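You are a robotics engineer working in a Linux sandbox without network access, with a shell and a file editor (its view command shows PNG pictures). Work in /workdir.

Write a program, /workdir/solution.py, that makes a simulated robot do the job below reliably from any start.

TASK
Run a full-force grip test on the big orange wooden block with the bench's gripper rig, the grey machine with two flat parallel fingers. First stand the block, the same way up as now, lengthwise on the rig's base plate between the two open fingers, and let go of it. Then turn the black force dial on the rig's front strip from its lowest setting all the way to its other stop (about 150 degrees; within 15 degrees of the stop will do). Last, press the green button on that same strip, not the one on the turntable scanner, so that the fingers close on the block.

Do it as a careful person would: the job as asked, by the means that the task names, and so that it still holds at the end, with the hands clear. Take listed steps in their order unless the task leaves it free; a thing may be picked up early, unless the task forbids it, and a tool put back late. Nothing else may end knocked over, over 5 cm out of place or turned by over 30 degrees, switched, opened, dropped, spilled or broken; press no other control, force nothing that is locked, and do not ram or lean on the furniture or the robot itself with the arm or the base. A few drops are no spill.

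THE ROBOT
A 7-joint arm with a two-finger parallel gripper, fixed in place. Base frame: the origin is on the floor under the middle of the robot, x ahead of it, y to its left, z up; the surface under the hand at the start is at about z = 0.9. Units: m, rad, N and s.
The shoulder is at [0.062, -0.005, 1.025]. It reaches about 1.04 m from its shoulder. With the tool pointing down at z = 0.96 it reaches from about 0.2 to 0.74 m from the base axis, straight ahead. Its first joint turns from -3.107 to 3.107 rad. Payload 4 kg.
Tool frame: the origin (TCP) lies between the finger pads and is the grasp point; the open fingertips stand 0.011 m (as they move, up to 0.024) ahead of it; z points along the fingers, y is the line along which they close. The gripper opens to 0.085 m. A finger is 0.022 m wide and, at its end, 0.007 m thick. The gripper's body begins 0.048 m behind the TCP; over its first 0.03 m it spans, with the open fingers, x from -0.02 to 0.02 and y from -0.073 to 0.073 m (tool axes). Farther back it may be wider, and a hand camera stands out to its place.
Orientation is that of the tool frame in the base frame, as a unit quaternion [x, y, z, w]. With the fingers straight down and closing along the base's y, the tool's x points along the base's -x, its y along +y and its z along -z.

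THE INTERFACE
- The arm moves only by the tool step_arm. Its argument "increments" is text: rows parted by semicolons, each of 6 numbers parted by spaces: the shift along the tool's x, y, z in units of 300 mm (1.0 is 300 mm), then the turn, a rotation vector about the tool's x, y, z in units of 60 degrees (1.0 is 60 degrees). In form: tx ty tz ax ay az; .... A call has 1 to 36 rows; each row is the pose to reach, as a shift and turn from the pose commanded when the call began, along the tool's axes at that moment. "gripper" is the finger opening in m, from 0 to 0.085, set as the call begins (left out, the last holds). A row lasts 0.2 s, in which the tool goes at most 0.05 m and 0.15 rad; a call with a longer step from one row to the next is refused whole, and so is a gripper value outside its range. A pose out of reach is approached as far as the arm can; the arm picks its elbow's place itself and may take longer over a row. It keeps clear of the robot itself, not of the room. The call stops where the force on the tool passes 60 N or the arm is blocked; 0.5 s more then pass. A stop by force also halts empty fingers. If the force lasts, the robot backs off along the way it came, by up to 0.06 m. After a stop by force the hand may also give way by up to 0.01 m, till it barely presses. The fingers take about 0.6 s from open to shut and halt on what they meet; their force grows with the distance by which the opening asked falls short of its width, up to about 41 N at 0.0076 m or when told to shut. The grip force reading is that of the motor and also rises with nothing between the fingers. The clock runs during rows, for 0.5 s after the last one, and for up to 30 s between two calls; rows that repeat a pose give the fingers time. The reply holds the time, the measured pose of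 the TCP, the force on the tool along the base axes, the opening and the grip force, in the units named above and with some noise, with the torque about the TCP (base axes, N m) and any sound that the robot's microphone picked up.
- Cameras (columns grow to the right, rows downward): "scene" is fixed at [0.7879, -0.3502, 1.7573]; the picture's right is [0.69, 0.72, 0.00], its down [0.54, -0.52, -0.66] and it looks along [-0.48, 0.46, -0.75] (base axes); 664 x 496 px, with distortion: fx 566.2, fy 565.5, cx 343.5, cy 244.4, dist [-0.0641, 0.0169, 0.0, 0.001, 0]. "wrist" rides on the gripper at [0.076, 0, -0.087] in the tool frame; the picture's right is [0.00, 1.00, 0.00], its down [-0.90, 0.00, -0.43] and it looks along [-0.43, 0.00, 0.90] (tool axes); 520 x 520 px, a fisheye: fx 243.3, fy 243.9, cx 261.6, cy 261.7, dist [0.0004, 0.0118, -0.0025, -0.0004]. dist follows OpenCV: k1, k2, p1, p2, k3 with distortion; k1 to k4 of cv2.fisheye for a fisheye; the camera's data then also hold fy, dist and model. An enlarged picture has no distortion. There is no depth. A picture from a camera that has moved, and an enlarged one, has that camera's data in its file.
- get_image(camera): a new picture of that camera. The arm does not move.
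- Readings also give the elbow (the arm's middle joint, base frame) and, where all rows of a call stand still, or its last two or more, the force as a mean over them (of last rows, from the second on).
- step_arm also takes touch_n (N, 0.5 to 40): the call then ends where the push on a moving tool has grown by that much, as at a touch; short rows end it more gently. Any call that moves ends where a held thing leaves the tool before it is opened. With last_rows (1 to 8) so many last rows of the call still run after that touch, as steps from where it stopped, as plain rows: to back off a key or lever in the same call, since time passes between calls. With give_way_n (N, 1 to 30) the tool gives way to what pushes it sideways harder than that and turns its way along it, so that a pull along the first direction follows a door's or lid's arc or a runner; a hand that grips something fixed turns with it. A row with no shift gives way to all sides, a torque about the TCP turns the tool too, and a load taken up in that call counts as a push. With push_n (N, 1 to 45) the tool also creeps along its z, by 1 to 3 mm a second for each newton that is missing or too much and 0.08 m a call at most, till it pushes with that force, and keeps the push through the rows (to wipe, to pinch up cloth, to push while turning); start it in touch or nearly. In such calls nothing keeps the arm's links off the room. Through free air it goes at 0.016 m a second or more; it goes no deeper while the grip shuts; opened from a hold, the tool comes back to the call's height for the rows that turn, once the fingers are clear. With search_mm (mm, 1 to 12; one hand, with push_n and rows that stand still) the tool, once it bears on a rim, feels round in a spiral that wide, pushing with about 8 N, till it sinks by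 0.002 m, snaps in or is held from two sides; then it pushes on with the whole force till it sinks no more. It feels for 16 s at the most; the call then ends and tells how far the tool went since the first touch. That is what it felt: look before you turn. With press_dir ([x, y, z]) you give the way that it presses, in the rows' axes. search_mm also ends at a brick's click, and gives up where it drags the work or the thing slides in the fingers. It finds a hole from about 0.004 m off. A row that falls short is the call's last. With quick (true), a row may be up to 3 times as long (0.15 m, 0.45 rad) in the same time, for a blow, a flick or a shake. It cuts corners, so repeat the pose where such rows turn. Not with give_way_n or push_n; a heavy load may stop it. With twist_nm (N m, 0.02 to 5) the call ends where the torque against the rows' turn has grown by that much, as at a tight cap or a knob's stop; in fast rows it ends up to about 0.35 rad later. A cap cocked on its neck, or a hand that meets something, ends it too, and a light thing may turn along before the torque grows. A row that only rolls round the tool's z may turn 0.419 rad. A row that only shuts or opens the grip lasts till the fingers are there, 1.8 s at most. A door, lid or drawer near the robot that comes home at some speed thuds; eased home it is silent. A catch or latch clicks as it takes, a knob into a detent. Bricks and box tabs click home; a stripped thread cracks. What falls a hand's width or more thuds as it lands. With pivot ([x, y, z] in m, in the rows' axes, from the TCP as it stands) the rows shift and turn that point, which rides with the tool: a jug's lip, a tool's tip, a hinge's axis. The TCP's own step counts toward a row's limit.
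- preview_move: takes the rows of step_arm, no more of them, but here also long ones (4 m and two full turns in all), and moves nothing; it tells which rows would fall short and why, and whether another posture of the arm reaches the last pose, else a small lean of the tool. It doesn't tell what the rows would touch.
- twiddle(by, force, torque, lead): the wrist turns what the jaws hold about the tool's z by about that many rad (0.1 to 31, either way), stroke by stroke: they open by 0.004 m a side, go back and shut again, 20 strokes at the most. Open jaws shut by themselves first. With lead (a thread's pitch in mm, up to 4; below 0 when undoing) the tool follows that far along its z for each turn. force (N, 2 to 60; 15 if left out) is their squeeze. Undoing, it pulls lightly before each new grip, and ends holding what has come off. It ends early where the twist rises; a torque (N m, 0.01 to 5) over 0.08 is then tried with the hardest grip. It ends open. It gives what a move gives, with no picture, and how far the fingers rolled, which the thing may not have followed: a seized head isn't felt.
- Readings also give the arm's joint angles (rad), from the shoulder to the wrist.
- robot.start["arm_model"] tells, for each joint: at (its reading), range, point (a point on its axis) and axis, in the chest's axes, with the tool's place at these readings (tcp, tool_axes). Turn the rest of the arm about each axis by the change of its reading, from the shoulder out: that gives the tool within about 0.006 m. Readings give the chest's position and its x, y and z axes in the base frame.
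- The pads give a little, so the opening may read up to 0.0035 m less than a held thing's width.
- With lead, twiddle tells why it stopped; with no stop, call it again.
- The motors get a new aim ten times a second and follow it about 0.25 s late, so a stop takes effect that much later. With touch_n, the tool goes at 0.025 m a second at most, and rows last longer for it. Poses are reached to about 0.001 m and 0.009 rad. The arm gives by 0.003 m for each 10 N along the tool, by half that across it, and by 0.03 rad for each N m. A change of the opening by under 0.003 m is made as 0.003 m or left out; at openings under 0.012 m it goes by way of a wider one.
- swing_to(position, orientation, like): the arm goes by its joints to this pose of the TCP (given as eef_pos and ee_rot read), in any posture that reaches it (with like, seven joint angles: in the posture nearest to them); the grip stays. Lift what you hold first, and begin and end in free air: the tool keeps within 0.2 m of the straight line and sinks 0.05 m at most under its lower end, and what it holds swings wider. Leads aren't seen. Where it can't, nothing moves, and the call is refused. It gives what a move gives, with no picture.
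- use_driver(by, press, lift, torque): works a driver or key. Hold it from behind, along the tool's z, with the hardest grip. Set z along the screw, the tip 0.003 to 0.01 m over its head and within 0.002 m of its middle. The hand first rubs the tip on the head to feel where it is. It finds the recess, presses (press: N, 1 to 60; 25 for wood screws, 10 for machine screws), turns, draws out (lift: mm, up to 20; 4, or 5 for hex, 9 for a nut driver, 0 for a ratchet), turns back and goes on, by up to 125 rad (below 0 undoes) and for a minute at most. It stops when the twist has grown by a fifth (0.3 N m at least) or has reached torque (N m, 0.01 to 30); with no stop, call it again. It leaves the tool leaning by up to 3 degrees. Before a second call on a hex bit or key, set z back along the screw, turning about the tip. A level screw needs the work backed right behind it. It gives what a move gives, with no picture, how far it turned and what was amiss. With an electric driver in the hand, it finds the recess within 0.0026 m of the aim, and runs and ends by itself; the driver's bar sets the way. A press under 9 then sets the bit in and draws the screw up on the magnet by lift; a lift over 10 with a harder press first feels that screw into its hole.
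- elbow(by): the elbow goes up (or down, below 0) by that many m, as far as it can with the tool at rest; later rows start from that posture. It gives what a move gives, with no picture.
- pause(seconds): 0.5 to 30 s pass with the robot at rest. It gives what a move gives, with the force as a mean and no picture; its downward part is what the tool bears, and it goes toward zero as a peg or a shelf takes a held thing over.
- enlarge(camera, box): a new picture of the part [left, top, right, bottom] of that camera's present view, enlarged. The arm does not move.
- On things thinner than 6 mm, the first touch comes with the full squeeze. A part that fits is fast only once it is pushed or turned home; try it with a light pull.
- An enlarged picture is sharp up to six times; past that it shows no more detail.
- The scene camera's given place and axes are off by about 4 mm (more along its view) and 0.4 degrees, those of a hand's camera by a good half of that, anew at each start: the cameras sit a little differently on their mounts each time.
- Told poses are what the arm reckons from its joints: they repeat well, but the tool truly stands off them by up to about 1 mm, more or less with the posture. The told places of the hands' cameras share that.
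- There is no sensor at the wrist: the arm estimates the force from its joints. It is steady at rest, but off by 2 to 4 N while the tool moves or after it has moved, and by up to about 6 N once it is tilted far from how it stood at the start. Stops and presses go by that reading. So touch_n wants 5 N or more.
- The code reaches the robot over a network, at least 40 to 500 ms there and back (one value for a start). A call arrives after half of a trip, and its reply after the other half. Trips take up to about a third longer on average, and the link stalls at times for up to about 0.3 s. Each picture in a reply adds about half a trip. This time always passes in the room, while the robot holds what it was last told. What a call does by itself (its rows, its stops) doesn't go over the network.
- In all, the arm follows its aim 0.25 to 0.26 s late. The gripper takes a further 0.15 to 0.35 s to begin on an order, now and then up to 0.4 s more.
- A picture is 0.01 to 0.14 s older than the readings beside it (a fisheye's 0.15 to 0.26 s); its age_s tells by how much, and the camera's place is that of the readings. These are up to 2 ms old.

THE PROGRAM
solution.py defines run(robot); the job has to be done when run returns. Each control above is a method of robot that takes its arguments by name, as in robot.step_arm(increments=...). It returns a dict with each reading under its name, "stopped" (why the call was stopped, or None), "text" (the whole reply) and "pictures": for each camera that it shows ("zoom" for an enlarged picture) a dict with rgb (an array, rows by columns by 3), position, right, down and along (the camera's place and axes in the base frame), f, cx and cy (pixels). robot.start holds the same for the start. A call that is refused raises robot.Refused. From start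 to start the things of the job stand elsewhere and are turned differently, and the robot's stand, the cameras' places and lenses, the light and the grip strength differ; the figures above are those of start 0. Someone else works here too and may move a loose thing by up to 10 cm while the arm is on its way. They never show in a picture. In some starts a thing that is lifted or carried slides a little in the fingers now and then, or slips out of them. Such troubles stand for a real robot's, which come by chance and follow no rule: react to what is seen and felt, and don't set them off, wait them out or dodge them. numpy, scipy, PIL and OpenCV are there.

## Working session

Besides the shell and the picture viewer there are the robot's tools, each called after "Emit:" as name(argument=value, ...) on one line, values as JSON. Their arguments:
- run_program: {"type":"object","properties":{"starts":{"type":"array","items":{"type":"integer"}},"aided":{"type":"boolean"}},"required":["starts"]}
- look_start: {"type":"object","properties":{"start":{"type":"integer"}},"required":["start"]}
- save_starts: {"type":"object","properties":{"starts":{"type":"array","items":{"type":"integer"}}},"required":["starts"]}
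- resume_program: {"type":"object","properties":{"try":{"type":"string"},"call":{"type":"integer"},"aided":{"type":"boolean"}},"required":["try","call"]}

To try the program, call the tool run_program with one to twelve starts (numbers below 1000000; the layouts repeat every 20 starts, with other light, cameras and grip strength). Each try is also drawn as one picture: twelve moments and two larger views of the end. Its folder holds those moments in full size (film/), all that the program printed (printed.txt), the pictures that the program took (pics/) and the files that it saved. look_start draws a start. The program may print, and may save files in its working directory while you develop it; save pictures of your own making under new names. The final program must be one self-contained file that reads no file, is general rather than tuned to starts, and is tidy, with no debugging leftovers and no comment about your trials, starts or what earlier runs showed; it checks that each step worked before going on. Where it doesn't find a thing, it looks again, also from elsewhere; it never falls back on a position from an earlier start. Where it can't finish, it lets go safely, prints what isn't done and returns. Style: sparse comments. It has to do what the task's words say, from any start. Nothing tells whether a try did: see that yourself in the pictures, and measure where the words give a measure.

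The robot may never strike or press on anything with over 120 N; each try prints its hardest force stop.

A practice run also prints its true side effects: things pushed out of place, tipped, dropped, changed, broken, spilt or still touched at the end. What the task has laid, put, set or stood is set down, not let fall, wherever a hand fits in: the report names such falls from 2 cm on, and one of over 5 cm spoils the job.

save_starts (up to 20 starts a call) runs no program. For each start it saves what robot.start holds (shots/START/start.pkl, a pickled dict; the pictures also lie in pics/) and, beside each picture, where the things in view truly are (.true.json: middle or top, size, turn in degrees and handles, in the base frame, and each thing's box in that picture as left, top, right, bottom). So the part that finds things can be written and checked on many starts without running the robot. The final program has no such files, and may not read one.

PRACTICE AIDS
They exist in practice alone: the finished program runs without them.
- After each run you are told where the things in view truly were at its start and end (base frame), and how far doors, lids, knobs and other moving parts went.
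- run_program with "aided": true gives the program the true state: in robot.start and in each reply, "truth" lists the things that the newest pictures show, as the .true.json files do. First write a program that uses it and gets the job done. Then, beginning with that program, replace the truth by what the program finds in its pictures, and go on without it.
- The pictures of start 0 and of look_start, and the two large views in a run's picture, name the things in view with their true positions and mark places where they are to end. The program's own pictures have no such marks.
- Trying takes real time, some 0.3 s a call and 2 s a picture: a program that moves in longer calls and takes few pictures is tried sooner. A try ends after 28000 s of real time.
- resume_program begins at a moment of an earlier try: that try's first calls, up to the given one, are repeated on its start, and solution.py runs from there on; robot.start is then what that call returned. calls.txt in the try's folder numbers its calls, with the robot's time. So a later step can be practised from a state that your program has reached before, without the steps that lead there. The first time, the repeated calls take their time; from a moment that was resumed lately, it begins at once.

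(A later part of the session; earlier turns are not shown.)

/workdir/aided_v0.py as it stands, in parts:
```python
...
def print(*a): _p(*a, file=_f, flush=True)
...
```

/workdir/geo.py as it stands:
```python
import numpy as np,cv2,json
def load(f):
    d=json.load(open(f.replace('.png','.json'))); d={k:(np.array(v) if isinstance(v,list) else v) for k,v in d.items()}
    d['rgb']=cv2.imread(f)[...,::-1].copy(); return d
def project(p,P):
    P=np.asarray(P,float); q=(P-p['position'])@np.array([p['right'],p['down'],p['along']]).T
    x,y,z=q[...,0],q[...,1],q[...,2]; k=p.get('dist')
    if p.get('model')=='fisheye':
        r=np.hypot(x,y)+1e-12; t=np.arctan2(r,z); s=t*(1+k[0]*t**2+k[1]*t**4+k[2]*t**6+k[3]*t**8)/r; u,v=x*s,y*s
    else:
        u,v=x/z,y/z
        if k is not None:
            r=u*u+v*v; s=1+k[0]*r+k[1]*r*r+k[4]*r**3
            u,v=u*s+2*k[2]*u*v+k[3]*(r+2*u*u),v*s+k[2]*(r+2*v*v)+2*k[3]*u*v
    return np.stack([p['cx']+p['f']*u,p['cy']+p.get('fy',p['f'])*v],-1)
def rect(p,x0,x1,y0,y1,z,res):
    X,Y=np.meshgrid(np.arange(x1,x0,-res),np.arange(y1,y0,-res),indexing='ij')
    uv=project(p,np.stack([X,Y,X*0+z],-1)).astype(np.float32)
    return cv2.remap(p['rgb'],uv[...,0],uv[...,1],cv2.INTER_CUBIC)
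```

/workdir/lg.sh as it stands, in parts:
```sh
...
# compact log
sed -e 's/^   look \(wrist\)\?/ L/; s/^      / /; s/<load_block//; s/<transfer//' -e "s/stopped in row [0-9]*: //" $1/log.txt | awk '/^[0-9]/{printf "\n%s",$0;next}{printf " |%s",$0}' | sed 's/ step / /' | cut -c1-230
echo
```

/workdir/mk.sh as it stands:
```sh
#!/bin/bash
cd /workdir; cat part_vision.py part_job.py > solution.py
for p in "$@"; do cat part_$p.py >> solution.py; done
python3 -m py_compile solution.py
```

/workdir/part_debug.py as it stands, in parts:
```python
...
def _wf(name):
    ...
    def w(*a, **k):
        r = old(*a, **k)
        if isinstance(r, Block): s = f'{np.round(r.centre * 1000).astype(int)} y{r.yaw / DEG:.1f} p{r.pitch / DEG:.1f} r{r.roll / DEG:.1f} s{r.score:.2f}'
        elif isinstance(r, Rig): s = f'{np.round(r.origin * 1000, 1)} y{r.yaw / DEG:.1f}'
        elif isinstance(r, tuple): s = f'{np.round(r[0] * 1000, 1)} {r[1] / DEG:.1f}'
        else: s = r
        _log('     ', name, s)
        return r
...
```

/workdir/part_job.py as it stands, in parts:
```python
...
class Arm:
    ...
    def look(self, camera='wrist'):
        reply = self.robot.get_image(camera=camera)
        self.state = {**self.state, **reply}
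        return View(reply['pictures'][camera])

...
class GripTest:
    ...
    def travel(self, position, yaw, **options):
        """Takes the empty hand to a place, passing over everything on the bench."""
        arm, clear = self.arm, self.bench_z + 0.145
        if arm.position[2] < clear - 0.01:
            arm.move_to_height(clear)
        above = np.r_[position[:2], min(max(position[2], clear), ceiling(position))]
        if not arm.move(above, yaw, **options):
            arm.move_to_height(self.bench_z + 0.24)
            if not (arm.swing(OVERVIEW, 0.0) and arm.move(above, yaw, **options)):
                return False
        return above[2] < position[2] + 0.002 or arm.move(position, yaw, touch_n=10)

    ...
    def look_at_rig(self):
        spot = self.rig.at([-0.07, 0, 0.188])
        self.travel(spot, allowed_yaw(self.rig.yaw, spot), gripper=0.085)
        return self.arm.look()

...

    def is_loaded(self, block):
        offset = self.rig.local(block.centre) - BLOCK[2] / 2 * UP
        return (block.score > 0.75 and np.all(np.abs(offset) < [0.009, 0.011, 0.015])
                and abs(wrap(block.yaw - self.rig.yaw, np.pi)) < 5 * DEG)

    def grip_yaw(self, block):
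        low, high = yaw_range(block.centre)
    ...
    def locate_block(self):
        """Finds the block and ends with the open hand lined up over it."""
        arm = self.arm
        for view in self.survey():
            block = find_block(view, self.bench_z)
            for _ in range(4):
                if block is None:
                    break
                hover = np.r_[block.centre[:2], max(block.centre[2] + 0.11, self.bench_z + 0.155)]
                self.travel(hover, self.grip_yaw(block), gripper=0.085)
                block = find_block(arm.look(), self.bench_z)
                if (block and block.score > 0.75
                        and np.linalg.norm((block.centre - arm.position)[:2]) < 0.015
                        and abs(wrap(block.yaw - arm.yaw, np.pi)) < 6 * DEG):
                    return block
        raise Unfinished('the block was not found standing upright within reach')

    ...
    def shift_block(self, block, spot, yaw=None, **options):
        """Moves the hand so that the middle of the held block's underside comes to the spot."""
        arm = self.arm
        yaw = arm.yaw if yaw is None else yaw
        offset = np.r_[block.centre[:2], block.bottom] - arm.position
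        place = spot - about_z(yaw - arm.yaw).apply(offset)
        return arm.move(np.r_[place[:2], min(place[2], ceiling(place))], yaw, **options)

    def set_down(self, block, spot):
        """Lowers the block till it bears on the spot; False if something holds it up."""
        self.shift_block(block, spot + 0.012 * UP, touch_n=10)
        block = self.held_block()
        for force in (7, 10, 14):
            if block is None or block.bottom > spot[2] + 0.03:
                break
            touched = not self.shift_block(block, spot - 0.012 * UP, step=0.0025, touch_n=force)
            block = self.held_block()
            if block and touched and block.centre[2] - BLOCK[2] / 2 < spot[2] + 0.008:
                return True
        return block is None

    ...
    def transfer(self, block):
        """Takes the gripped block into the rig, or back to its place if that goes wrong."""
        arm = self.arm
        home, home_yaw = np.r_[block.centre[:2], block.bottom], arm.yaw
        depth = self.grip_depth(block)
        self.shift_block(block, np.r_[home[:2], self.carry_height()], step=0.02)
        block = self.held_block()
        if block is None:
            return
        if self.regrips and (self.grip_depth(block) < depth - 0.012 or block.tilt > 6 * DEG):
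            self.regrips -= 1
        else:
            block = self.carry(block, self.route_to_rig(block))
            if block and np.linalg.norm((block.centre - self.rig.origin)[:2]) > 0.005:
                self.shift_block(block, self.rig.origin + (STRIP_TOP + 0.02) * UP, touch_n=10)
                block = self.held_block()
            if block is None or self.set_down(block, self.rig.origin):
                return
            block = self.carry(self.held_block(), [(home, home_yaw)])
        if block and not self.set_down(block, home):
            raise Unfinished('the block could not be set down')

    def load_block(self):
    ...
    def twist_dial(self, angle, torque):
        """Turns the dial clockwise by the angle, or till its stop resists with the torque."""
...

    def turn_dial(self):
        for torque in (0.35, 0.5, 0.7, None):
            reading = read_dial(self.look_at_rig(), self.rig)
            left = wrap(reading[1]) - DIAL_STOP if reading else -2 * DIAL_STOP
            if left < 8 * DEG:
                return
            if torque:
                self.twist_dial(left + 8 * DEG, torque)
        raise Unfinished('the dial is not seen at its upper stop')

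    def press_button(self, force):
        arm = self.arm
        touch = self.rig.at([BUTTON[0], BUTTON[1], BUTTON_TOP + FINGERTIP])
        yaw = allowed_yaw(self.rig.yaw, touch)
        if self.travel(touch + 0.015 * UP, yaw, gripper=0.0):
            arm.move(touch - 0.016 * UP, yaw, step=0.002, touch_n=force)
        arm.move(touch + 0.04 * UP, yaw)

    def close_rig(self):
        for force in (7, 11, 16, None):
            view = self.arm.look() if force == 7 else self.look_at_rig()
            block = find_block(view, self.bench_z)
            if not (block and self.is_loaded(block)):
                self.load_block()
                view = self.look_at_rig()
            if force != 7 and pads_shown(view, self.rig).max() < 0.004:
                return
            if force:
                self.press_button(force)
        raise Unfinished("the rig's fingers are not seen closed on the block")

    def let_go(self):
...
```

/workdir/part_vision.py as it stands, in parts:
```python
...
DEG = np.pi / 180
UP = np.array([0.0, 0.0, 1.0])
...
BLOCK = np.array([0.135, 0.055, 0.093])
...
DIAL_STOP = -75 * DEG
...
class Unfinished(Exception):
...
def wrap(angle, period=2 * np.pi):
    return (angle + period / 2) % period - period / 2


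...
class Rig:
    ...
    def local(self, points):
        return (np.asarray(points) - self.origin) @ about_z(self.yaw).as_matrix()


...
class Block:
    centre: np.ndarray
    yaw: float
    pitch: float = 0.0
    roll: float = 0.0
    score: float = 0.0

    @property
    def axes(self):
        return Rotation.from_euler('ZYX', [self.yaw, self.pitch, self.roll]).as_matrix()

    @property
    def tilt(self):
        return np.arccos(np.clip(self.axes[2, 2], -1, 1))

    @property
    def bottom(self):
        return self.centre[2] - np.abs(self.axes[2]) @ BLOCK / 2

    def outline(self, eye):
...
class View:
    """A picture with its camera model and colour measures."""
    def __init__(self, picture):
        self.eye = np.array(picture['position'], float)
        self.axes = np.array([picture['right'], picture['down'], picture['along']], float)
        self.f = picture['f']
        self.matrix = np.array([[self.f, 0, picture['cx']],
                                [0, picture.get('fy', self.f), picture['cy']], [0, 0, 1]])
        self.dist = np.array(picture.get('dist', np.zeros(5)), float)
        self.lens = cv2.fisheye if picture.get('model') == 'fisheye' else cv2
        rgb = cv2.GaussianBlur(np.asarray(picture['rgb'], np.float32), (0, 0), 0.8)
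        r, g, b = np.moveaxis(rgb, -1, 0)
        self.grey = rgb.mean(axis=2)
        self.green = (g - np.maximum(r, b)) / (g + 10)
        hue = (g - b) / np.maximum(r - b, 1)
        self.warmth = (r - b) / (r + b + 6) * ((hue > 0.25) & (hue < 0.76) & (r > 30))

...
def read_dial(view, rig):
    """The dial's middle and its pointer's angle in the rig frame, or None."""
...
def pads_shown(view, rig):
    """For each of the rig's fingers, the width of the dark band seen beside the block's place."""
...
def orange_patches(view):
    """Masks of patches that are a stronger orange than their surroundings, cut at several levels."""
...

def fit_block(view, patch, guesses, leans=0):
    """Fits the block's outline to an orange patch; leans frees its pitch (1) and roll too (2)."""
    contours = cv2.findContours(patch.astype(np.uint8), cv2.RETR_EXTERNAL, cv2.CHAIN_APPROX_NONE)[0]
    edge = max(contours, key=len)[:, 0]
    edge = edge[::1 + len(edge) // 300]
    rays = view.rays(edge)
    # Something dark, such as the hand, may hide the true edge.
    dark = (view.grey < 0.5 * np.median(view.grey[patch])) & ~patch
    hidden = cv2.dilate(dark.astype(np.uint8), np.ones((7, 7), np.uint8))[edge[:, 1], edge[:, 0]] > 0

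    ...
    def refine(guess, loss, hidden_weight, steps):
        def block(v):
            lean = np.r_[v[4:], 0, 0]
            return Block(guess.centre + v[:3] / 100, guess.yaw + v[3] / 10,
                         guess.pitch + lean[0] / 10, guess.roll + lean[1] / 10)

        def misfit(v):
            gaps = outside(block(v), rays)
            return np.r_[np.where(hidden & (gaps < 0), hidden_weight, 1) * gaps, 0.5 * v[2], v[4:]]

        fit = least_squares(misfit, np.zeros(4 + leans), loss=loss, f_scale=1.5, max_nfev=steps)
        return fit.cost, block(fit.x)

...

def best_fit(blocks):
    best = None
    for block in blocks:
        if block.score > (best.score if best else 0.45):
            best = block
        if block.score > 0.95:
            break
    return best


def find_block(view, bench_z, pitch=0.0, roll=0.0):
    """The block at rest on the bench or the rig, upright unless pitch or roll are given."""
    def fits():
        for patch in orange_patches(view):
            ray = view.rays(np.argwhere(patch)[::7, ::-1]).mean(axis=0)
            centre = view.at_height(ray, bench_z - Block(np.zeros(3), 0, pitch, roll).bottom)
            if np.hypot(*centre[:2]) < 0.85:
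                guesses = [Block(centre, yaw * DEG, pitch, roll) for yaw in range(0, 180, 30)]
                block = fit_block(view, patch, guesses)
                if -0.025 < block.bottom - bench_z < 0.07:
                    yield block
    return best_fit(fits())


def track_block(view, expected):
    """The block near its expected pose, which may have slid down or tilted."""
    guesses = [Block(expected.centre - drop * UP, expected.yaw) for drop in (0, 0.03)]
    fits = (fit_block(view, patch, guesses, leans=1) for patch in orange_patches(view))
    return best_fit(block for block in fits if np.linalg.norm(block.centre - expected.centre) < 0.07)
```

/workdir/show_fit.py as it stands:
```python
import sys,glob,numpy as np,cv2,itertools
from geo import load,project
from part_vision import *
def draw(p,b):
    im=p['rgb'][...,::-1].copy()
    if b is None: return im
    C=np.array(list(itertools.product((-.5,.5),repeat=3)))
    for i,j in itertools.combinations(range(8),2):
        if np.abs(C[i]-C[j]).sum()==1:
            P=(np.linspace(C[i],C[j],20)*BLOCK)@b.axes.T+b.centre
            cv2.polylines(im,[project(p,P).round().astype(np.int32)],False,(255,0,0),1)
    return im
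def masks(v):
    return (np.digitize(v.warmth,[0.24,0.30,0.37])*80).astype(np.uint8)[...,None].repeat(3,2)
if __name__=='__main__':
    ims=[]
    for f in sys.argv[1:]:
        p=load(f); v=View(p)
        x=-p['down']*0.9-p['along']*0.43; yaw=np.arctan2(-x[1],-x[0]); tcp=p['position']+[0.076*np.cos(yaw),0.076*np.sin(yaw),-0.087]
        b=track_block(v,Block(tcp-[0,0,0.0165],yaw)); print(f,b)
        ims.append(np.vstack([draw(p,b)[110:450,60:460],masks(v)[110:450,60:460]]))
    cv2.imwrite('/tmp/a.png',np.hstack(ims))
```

```bash
cd /workdir && python3 show_fit.py runs/005_start2/pics/027_wrist.png runs/004_start1/pics/025_wrist.png runs/005_start2/pics/029_wrist.png && python3 - <<'E'
import cv2
a=cv2.imread('/tmp/a.png'); print(a.shape)
E
```

```text
runs/005_start2/pics/027_wrist.png Block(centre=array([0.63339954, 0.26654784, 0.97818357]), yaw=np.float64(-0.009228195101814357), pitch=np.float64(-0.14998612031785039), roll=np.float64(0.0), score=np.float64(0.9763672674237629))
runs/004_start1/pics/025_wrist.png Block(centre=array([0.53101563, 0.31904224, 0.96586845]), yaw=np.float64(0.004470985466754967), pitch=np.float64(-0.12552770645129757), roll=np.float64(0.0), score=np.float64(0.9864081996434938))
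runs/005_start2/pics/029_wrist.png Block(centre=array([0.62307635, 0.26685955, 0.95747153]), yaw=np.float64(-0.007938888537820902), pitch=np.float64(-0.005996926652476363), roll=np.float64(0.0), score=np.float64(0.9787758449375588))
(680, 1200, 3)
```

View /tmp/a.png

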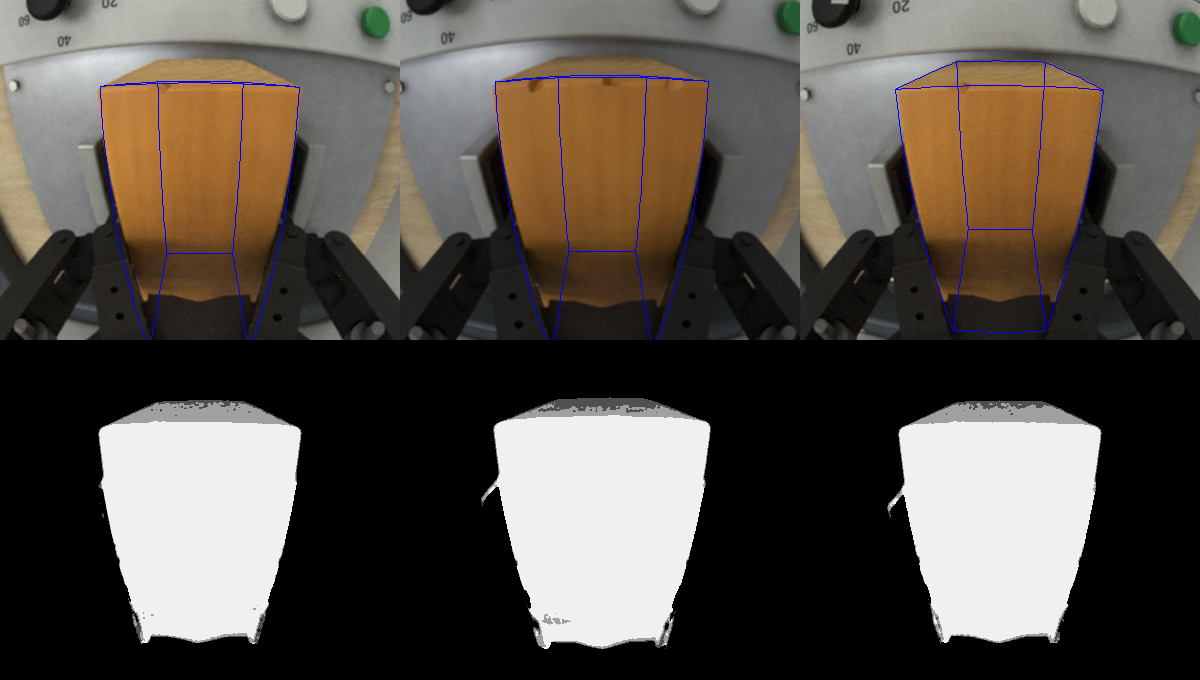

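```bash
cd /workdir && ls runs/005_start2/pics | head -12; cat geo.py; cat > t_track.py <<'E'
import sys,glob,re,numpy as np
from geo import load
from part_vision import *
import part_vision as pv
from multiprocessing import Pool
def cases(run):
    lines=open(run+'/log.txt').read().split('\n')
    pics=sorted(glob.glob(run+'/pics/*_wrist.png'))[1:]
    out=[];k=0
    for i,l in enumerate(lines):
        if l.startswith('   look wrist'):
            f=pics[k] if k<len(pics) else None;k+=1
            m=re.match(r'   look wrist \[(.*)\] (\S+) (\S+)',l)
            if m and f and 'track_block' in lines[i+1]:
                out.append((f,np.array(eval(m[1])),float(m[2]),float(m[3])))
    return out
def one(c):
    f,cen,yaw,tilt=c
    p=load(f); v=View(p)
    x=-p['down']*0.9-p['along']*0.43; y=np.arctan2(-x[1],-x[0]); tcp=p['position']+[0.076*np.cos(y),0.076*np.sin(y),-0.087]
    e=Block(tcp-[0,0,0.0165],y)
    g=[Block(e.centre-d*UP,e.yaw) for d in (0,0.03)]
    s=' '.join(f'[{b.score:.2f} p{b.pitch/DEG:.0f}]' for b in (fit_block(v,pa,g,True) for pa in orange_patches(v)) if np.linalg.norm(b.centre-e.centre)<0.07)
    b=track_block(v,e)
    if b is None: return f'{f[5:-10]} None {s}'
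    return f'{f[5:-10].replace("/pics","")} {np.round((b.centre-cen)*1000).astype(int)} p{b.pitch/DEG:.0f}/{tilt:.0f} {s}'
if __name__=='__main__':
    cs=[c for r in sys.argv[1:] for c in cases(r)]
    with Pool(8) as P: print('\n'.join(P.map(one,cs)))
E
nproc; OMP_NUM_THREADS=1 python3 t_track.py runs/004_* runs/005_*
```

```text
000_scene.json
000_scene.png
000_wrist.json
000_wrist.png
002_wrist.json
002_wrist.png
005_wrist.json
005_wrist.png
006_wrist.json
006_wrist.png
008_wrist.json
008_wrist.png
import numpy as np,cv2,json
def load(f):
    d=json.load(open(f.replace('.png','.json'))); d={k:(np.array(v) if isinstance(v,list) else v) for k,v in d.items()}
    d['rgb']=cv2.imread(f)[...,::-1].copy(); return d
def project(p,P):
    P=np.asarray(P,float); q=(P-p['position'])@np.array([p['right'],p['down'],p['along']]).T
    x,y,z=q[...,0],q[...,1],q[...,2]; k=p.get('dist')
    if p.get('model')=='fisheye':
        r=np.hypot(x,y)+1e-12; t=np.arctan2(r,z); s=t*(1+k[0]*t**2+k[1]*t**4+k[2]*t**6+k[3]*t**8)/r; u,v=x*s,y*s
    else:
        u,v=x/z,y/z
        if k is not None:
            r=u*u+v*v; s=1+k[0]*r+k[1]*r*r+k[4]*r**3
            u,v=u*s+2*k[2]*u*v+k[3]*(r+2*u*u),v*s+k[2]*(r+2*v*v)+2*k[3]*u*v
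    return np.stack([p['cx']+p['f']*u,p['cy']+p.get('fy',p['f'])*v],-1)
def rect(p,x0,x1,y0,y1,z,res):
    X,Y=np.meshgrid(np.arange(x1,x0,-res),np.arange(y1,y0,-res),indexing='ij')
    uv=project(p,np.stack([X,Y,X*0+z],-1)).astype(np.float32)
    return cv2.remap(p['rgb'],uv[...,0],uv[...,1],cv2.INTER_CUBIC)
2
005_start10/013 [ 0 -1 -3] p2/0 [0.93 p2] [0.84 p1] [0.52 p-8]
005_start10/pics/016 None 
005_start10/026 [ 1 -1 -3] p1/0 [0.94 p1] [0.82 p1] [0.50 p-9]
005_start10/030 [ 0 -3 -4] p1/0 [0.94 p1] [0.70 p1] [0.49 p-10]
005_start10/033 [ 2 -1 -3] p0/0 [0.99 p0] [0.99 p-0] [0.76 p-10]
005_start10/035 [ 2 -1 -3] p1/0 [0.99 p1] [0.99 p-0] [0.75 p-10]
005_start10/037 [ 2 -1 -4] p0/0 [0.99 p0] [0.99 p-0] [0.76 p-10]
005_start10/040 [ 2 -1 -3] p0/0 [0.99 p0] [0.99 p-0] [0.78 p-10]
005_start10/042 [ 2 -1 -3] p0/0 [0.99 p0] [0.99 p-0] [0.98 p-9]
005_start10/045 [ 2 -1 -3] p-0/0 [0.99 p-0] [0.97 p-2] [0.97 p-10]
005_start2/012 [ 1 -3 -2] p-0/0 [0.94 p1] [0.95 p-0] [0.74 p-8]
005_start2/015 [ 1 -2 -2] p1/1 [0.99 p1] [0.96 p-0] [0.75 p-8]
005_start2/018 [ 2 -2 -2] p0/0 [0.99 p0] [0.99 p-0] [0.79 p-8]
005_start2/020 [ 2 -2 -2] p0/0 [0.99 p0] [0.99 p-0] [0.78 p-8]
005_start2/022 [ 2 -2 -2] p-0/0 [0.99 p-0] [0.99 p-1] [0.75 p-9]
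005_start2/025 [ 2 -2 -3] p-0/0 [0.99 p-0] [0.98 p-1] [0.76 p-9]
005_start2/027 [ 8 -2  6] p-9/0 [0.92 p0] [0.92 p-1] [0.98 p-9]
005_start2/029 [ 2 -2 -2] p-0/0 [0.98 p-0] [0.91 p-2] [0.99 p-9]
005_start3/015 [-4  0 -3] p0/0 [0.68 p1] [0.71 p0] [0.67 p-0]
005_start3/018 [-4  0 -3] p-0/1 [0.73 p-0] [0.69 p-0] [0.52 p-2]
005_start3/022 [ 2  0 -3] p-0/1 [0.99 p-0] [0.99 p-1] [0.85 p-7]
005_start3/024 [ 2  1 -3] p-0/1 [0.99 p-0] [0.99 p-0] [0.85 p-8]
005_start3/026 [ 2  1 -3] p-0/1 [0.99 p-0] [0.99 p-0] [0.84 p-7]
005_start3/029 [ 2  1 -3] p-0/1 [0.99 p-0] [0.99 p-0] [0.99 p-7]
005_start3/031 [ 2  1 -3] p0/0 [0.99 p0] [0.99 p-0] [0.99 p-7]
```

```bash
cd /workdir && cp part_vision.py old_vision_1.py && cp part_job.py old_job_1.py && python3 - <<'E'
import re
v=open('part_vision.py').read()
def rep(s,a,b):
    assert s.count(a)==1,(a,s.count(a))
    return s.replace(a,b)
v=rep(v,'''    pitch: float = 0.0
    roll: float = 0.0
    score''','''    pitch: float = 0.0
    score''')
v=rep(v,"Rotation.from_euler('ZYX', [self.yaw, self.pitch, self.roll])","Rotation.from_euler('ZY', [self.yaw, self.pitch])")
v=rep(v,'''    @property
    def tilt(self):
        return np.arccos(np.clip(self.axes[2, 2], -1, 1))

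''','')
v=rep(v,'''def fit_block(view, patch, guesses, leans=0):
    """Fits the block's outline to an orange patch; leans frees its pitch (1) and roll too (2)."""''','''def fit_block(view, patch, guesses, may_pitch=False):
    """Fits the block's outline to an orange patch and scores the match from 0 to 1."""''')
v=rep(v,'''            lean = np.r_[v[4:], 0, 0]
            return Block(guess.centre + v[:3] / 100, guess.yaw + v[3] / 10,
                         guess.pitch + lean[0] / 10, guess.roll + lean[1] / 10)
''','''            return Block(guess.centre + v[:3] / 100, guess.yaw + v[3] / 10,
                         guess.pitch + v[4] / 10 if may_pitch else 0.0)
''')
v=rep(v,"np.zeros(4 + leans)","np.zeros(4 + may_pitch)")
v=rep(v,'''def best_fit(blocks):
    best = None
    for block in blocks:
        if block.score > (best.score if best else 0.45):
            best = block
        if block.score > 0.95:
            break
    return best
''','''def best_fit(blocks):
    """A later fit must be clearly better: a higher cut may lose a pale face and feign a pitch."""
    best, bar = None, 0.4
    for block in blocks:
        merit = block.score * (1 - min(abs(block.pitch), 10 * DEG))
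        if merit > bar:
            best, bar = block, merit + 0.08
        if bar > 0.99:
            break
    return best
''')
v=rep(v,'''def find_block(view, bench_z, pitch=0.0, roll=0.0):
    """The block at rest on the bench or the rig, upright unless pitch or roll are given."""''','''def find_block(view, bench_z):
    """The block standing upright on the bench or the rig, or None."""''')
v=rep(v,"bench_z - Block(np.zeros(3), 0, pitch, roll).bottom)","bench_z + BLOCK[2] / 2)")
v=rep(v,"Block(centre, yaw * DEG, pitch, roll)","Block(centre, yaw * DEG)")
v=rep(v,"guesses, leans=1)","guesses, may_pitch=True)")
open('part_vision.py','w').write(v)

j=open('part_job.py').read()
j=rep(j,"self.bench_z + 0.145\n","self.bench_z + 0.155\n")
j=rep(j,"block.tilt > 6 * DEG","abs(block.pitch) > 6 * DEG")
j=rep(j,'''            touched = not self.shift_block(block, spot - 0.012 * UP, step=0.0025, touch_n=force)
''','''            below = np.r_[block.centre[:2], spot[2] - 0.012]
            touched = not self.shift_block(block, below, step=0.0025, touch_n=force)
''')
j=rep(j,'''    def turn_dial(self):
        for torque in (0.35, 0.5, 0.7, None):
            reading = read_dial(self.look_at_rig(), self.rig)
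            left = wrap(reading[1]) - DIAL_STOP if reading else -2 * DIAL_STOP
            if left < 8 * DEG:
                return
            if torque:
                self.twist_dial(left + 8 * DEG, torque)
        raise Unfinished('the dial is not seen at its upper stop')
''','''    def angle_to_stop(self):
        """How far the dial has still to go; its whole range if the pointer is not seen."""
        reading = read_dial(self.look_at_rig(), self.rig)
        return reading[1] - DIAL_STOP if reading else -2 * DIAL_STOP

    def turn_dial(self):
        left = self.angle_to_stop()
        for torque in (0.35, 0.5, 0.7):
            self.twist_dial(left + 8 * DEG, torque)
            left = self.angle_to_stop()
            if left < 8 * DEG:
                return
        raise Unfinished('the dial is not seen at its upper stop')
''')
j=rep(j,'''    def close_rig(self):
        for force in (7, 11, 16, None):
            view = self.arm.look() if force == 7 else self.look_at_rig()
            block = find_block(view, self.bench_z)
            if not (block and self.is_loaded(block)):
                self.load_block()
                view = self.look_at_rig()
            if force != 7 and pads_shown(view, self.rig).max() < 0.004:
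                return
            if force:
                self.press_button(force)
        raise Unfinished("the rig's fingers are not seen closed on the block")
''','''    def block_in_rig(self):
        return any(self.is_loaded(find_block(self.arm.look(), self.bench_z)) for _ in range(2))

    def rig_closed(self):
        return any(pads_shown(self.look_at_rig(), self.rig).max() < 0.004 for _ in range(2))

    def close_rig(self):
        for force in (7, 11, 16):
            if not self.block_in_rig():
                self.load_block()
            self.press_button(force)
            if self.rig_closed():
                if self.block_in_rig():
                    return
                break
        raise Unfinished("the rig's fingers are not seen closed on the block")
''')
j=rep(j,'''    def is_loaded(self, block):
        offset = self.rig.local(block.centre) - BLOCK[2] / 2 * UP
        return (block.score > 0.75 and np.all(np.abs(offset) < [0.009, 0.011, 0.015])
''','''    def is_loaded(self, block):
        if block is None or block.score < 0.75:
            return False
        offset = self.rig.local(block.centre) - BLOCK[2] / 2 * UP
        return (np.all(np.abs(offset) < [0.009, 0.011, 0.015])
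''')
open('part_job.py','w').write(j)
d=open('part_debug.py').read()
d=d.replace(" r{r.roll / DEG:.1f}","")
open('part_debug.py','w').write(d)
E
./mk.sh debug; OMP_NUM_THREADS=1 python3 t_track.py runs/005_* | awk '{print $1,$2,$3,$4,$5,$6}' | tr '\n' ';' ; cat t_vis.py | head -40; OMP_NUM_THREADS=1 python3 t_vis.py | cut -c1-200
```

```text
005_start10/013 [ 0 -1 -3] p2/0;005_start10/pics/016 None    ;005_start10/026 [ 1 -1 -3] p1/0;005_start10/030 [ 0 -3 -4] p1/0;005_start10/033 [ 2 -1 -3] p0/0;005_start10/035 [ 2 -1 -3] p1/0;005_start10/037 [ 2 -1 -4] p0/0;005_start10/040 [ 2 -1 -3] p0/0;005_start10/042 [ 2 -1 -3] p0/0;005_start10/045 [ 2 -1 -3] p-0/0;005_start2/012 [ 1 -2 -2] p1/0;005_start2/015 [ 1 -2 -2] p1/1;005_start2/018 [ 2 -2 -2] p0/0;005_start2/020 [ 2 -2 -2] p0/0;005_start2/022 [ 2 -2 -2] p-0/0;005_start2/025 [ 2 -2 -3] p-0/0;005_start2/027 [ 2 -2 -1] p0/0;005_start2/029 [ 2 -2 -2] p-0/0;005_start3/015 [-4 0 -3] p1/0 [0.68;005_start3/018 [-4 0 -3] p-0/1 [0.73;005_start3/022 [ 2 0 -3] p-0/1;005_start3/024 [ 2 1 -3] p-0/1;005_start3/026 [ 2 1 -3] p-0/1;005_start3/029 [ 2 1 -3] p-0/1;005_start3/031 [ 2 1 -3] p0/0;import time,json,glob,numpy as np
from geo import load
from part_vision import *
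for s in range(20):
  th={}
  for c in('scene','wrist'):
    for t in json.load(open(f'shots/{s}/pics/000_{c}.true.json'))['things']: th[t['name']]=t
  row=f'{s:2d}'
  for c in('scene','wrist'):
    v=View(load(f'shots/{s}/pics/000_{c}.png')); t0=time.time()
    r=find_rig(v); b=find_block(v,0.9); bed=np.array(th['gripper test bed']['top']); tb=th['wooden block']
    row+=' | rig '+('None' if r is None else f'{np.round((r.origin-bed)*1000).astype(int)[:2]} {r.yaw/DEG:.1f}')
    row+=' blk '+('None' if b is None else f"{np.round((b.centre-tb['centre'])*1000).astype(int)} {wrap(b.yaw-tb['yaw']*DEG,np.pi)/DEG:.1f} s{b.score:.2f}")+f' {time.time()-t0:.1f}s'
  print(row)
 0 | rig [-2  3] 2.0 blk [-5  3 -7] 0.2 s1.00 0.1s | rig [1 0] -1.0 blk [ 2 -1  2] -0.5 s0.97 0.1s
 1 | rig [-4  9] -2.0 blk [-13  28  17] 0.5 s0.99 0.3s | rig [-4 -5] -1.0 blk [-2  0  7] -0.6 s0.97 0.1s
 2 | rig [15 -1] 2.0 blk [15  1 10] 0.1 s0.97 0.1s | rig [ -6 -11] -3.0 blk [ 3 -8 -6] -1.7 s0.75 0.4s
 3 | rig [-2 -5] -3.0 blk [-3  4  8] -1.2 s0.99 0.3s | rig [-2 -9] -1.0 blk [-2 -1  6] -0.8 s0.98 0.2s
 4 | rig [-1 -3] 0.0 blk [  4 -11  23] 0.8 s0.94 0.1s | rig None blk [-5  5  2] -0.4 s0.95 0.2s
 5 | rig [3 5] 2.0 blk [ 7  2 11] 0.6 s0.98 0.3s | rig [ 0 -7] 0.0 blk [-3  1  0] 0.3 s0.98 0.3s
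 6 | rig [-8  5] 0.0 blk [-4 -9 17] -0.1 s0.94 0.1s | rig [-3  1] -1.0 blk [-3 -3  4] -0.5 s0.99 0.3s
 7 | rig [6 2] 0.0 blk [ 6 -7 16] 0.3 s0.99 0.1s | rig [ 1 -3] 1.0 blk [ 0 -3  1] 0.4 s1.00 0.2s
 8 | rig [-3  9] 2.0 blk [-4 14 12] -0.9 s0.93 0.3s | rig [-6 -8] -1.0 blk None 0.2s
 9 | rig [6 6] 2.0 blk [-1  2 -7] 0.4 s0.99 0.1s | rig [-5 -6] -2.0 blk [-20  14  16] 1.7 s0.93 0.1s
10 | rig [  6 -11] -2.0 blk [-12   1  22] -0.6 s0.98 0.2s | rig [-5 -5] -2.0 blk [-8  1  7] -1.2 s0.99 0.1s
11 | rig [10  6] 2.0 blk [13 11  6] -0.8 s0.92 0.1s | rig [-7 -4] -2.0 blk [-4  2  5] -0.2 s0.96 0.1s
12 | rig [ 7 11] 2.0 blk [10  4 17] -1.0 s0.98 0.1s | rig [ 0 10] 1.0 blk [-2  2  7] -0.5 s0.99 0.2s
13 | rig [0 4] 0.0 blk [ 7 -5 19] 0.5 s0.99 0.1s | rig [-3 -4] -1.0 blk [-3 12 10] 0.7 s0.93 0.1s
14 | rig [6 3] 2.0 blk [ 5 -4 12] 0.0 s0.96 0.1s | rig [-5 -6] -2.0 blk None 0.3s
15 | rig [0 1] 2.0 blk [-1 -7  8] -0.3 s0.98 0.2s | rig [-9 -5] -2.0 blk None 0.8s
16 | rig [-1 -2] 0.0 blk [ 4 -8 19] 0.4 s0.97 0.1s | rig [-5 -5] -2.0 blk [-15  18  14] 0.8 s0.98 0.1s
17 | rig [1 3] 1.0 blk [  2 -19  42] 1.2 s0.96 0.1s | rig [-7 -1] -2.0 blk [-8  7  9] -0.1 s0.95 0.1s
18 | rig [3 5] 2.0 blk [-1  0  2] 0.4 s0.98 0.1s | rig [-3 -3] -1.0 blk [-4 -3  7] -0.2 s0.96 0.1s
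19 | rig [ -2 -12] 0.0 blk [-3 -9 12] -0.0 s0.95 0.2s | rig [-3 -6] -2.0 blk [-10  14  11] -0.0 s0.97 0.1s
```

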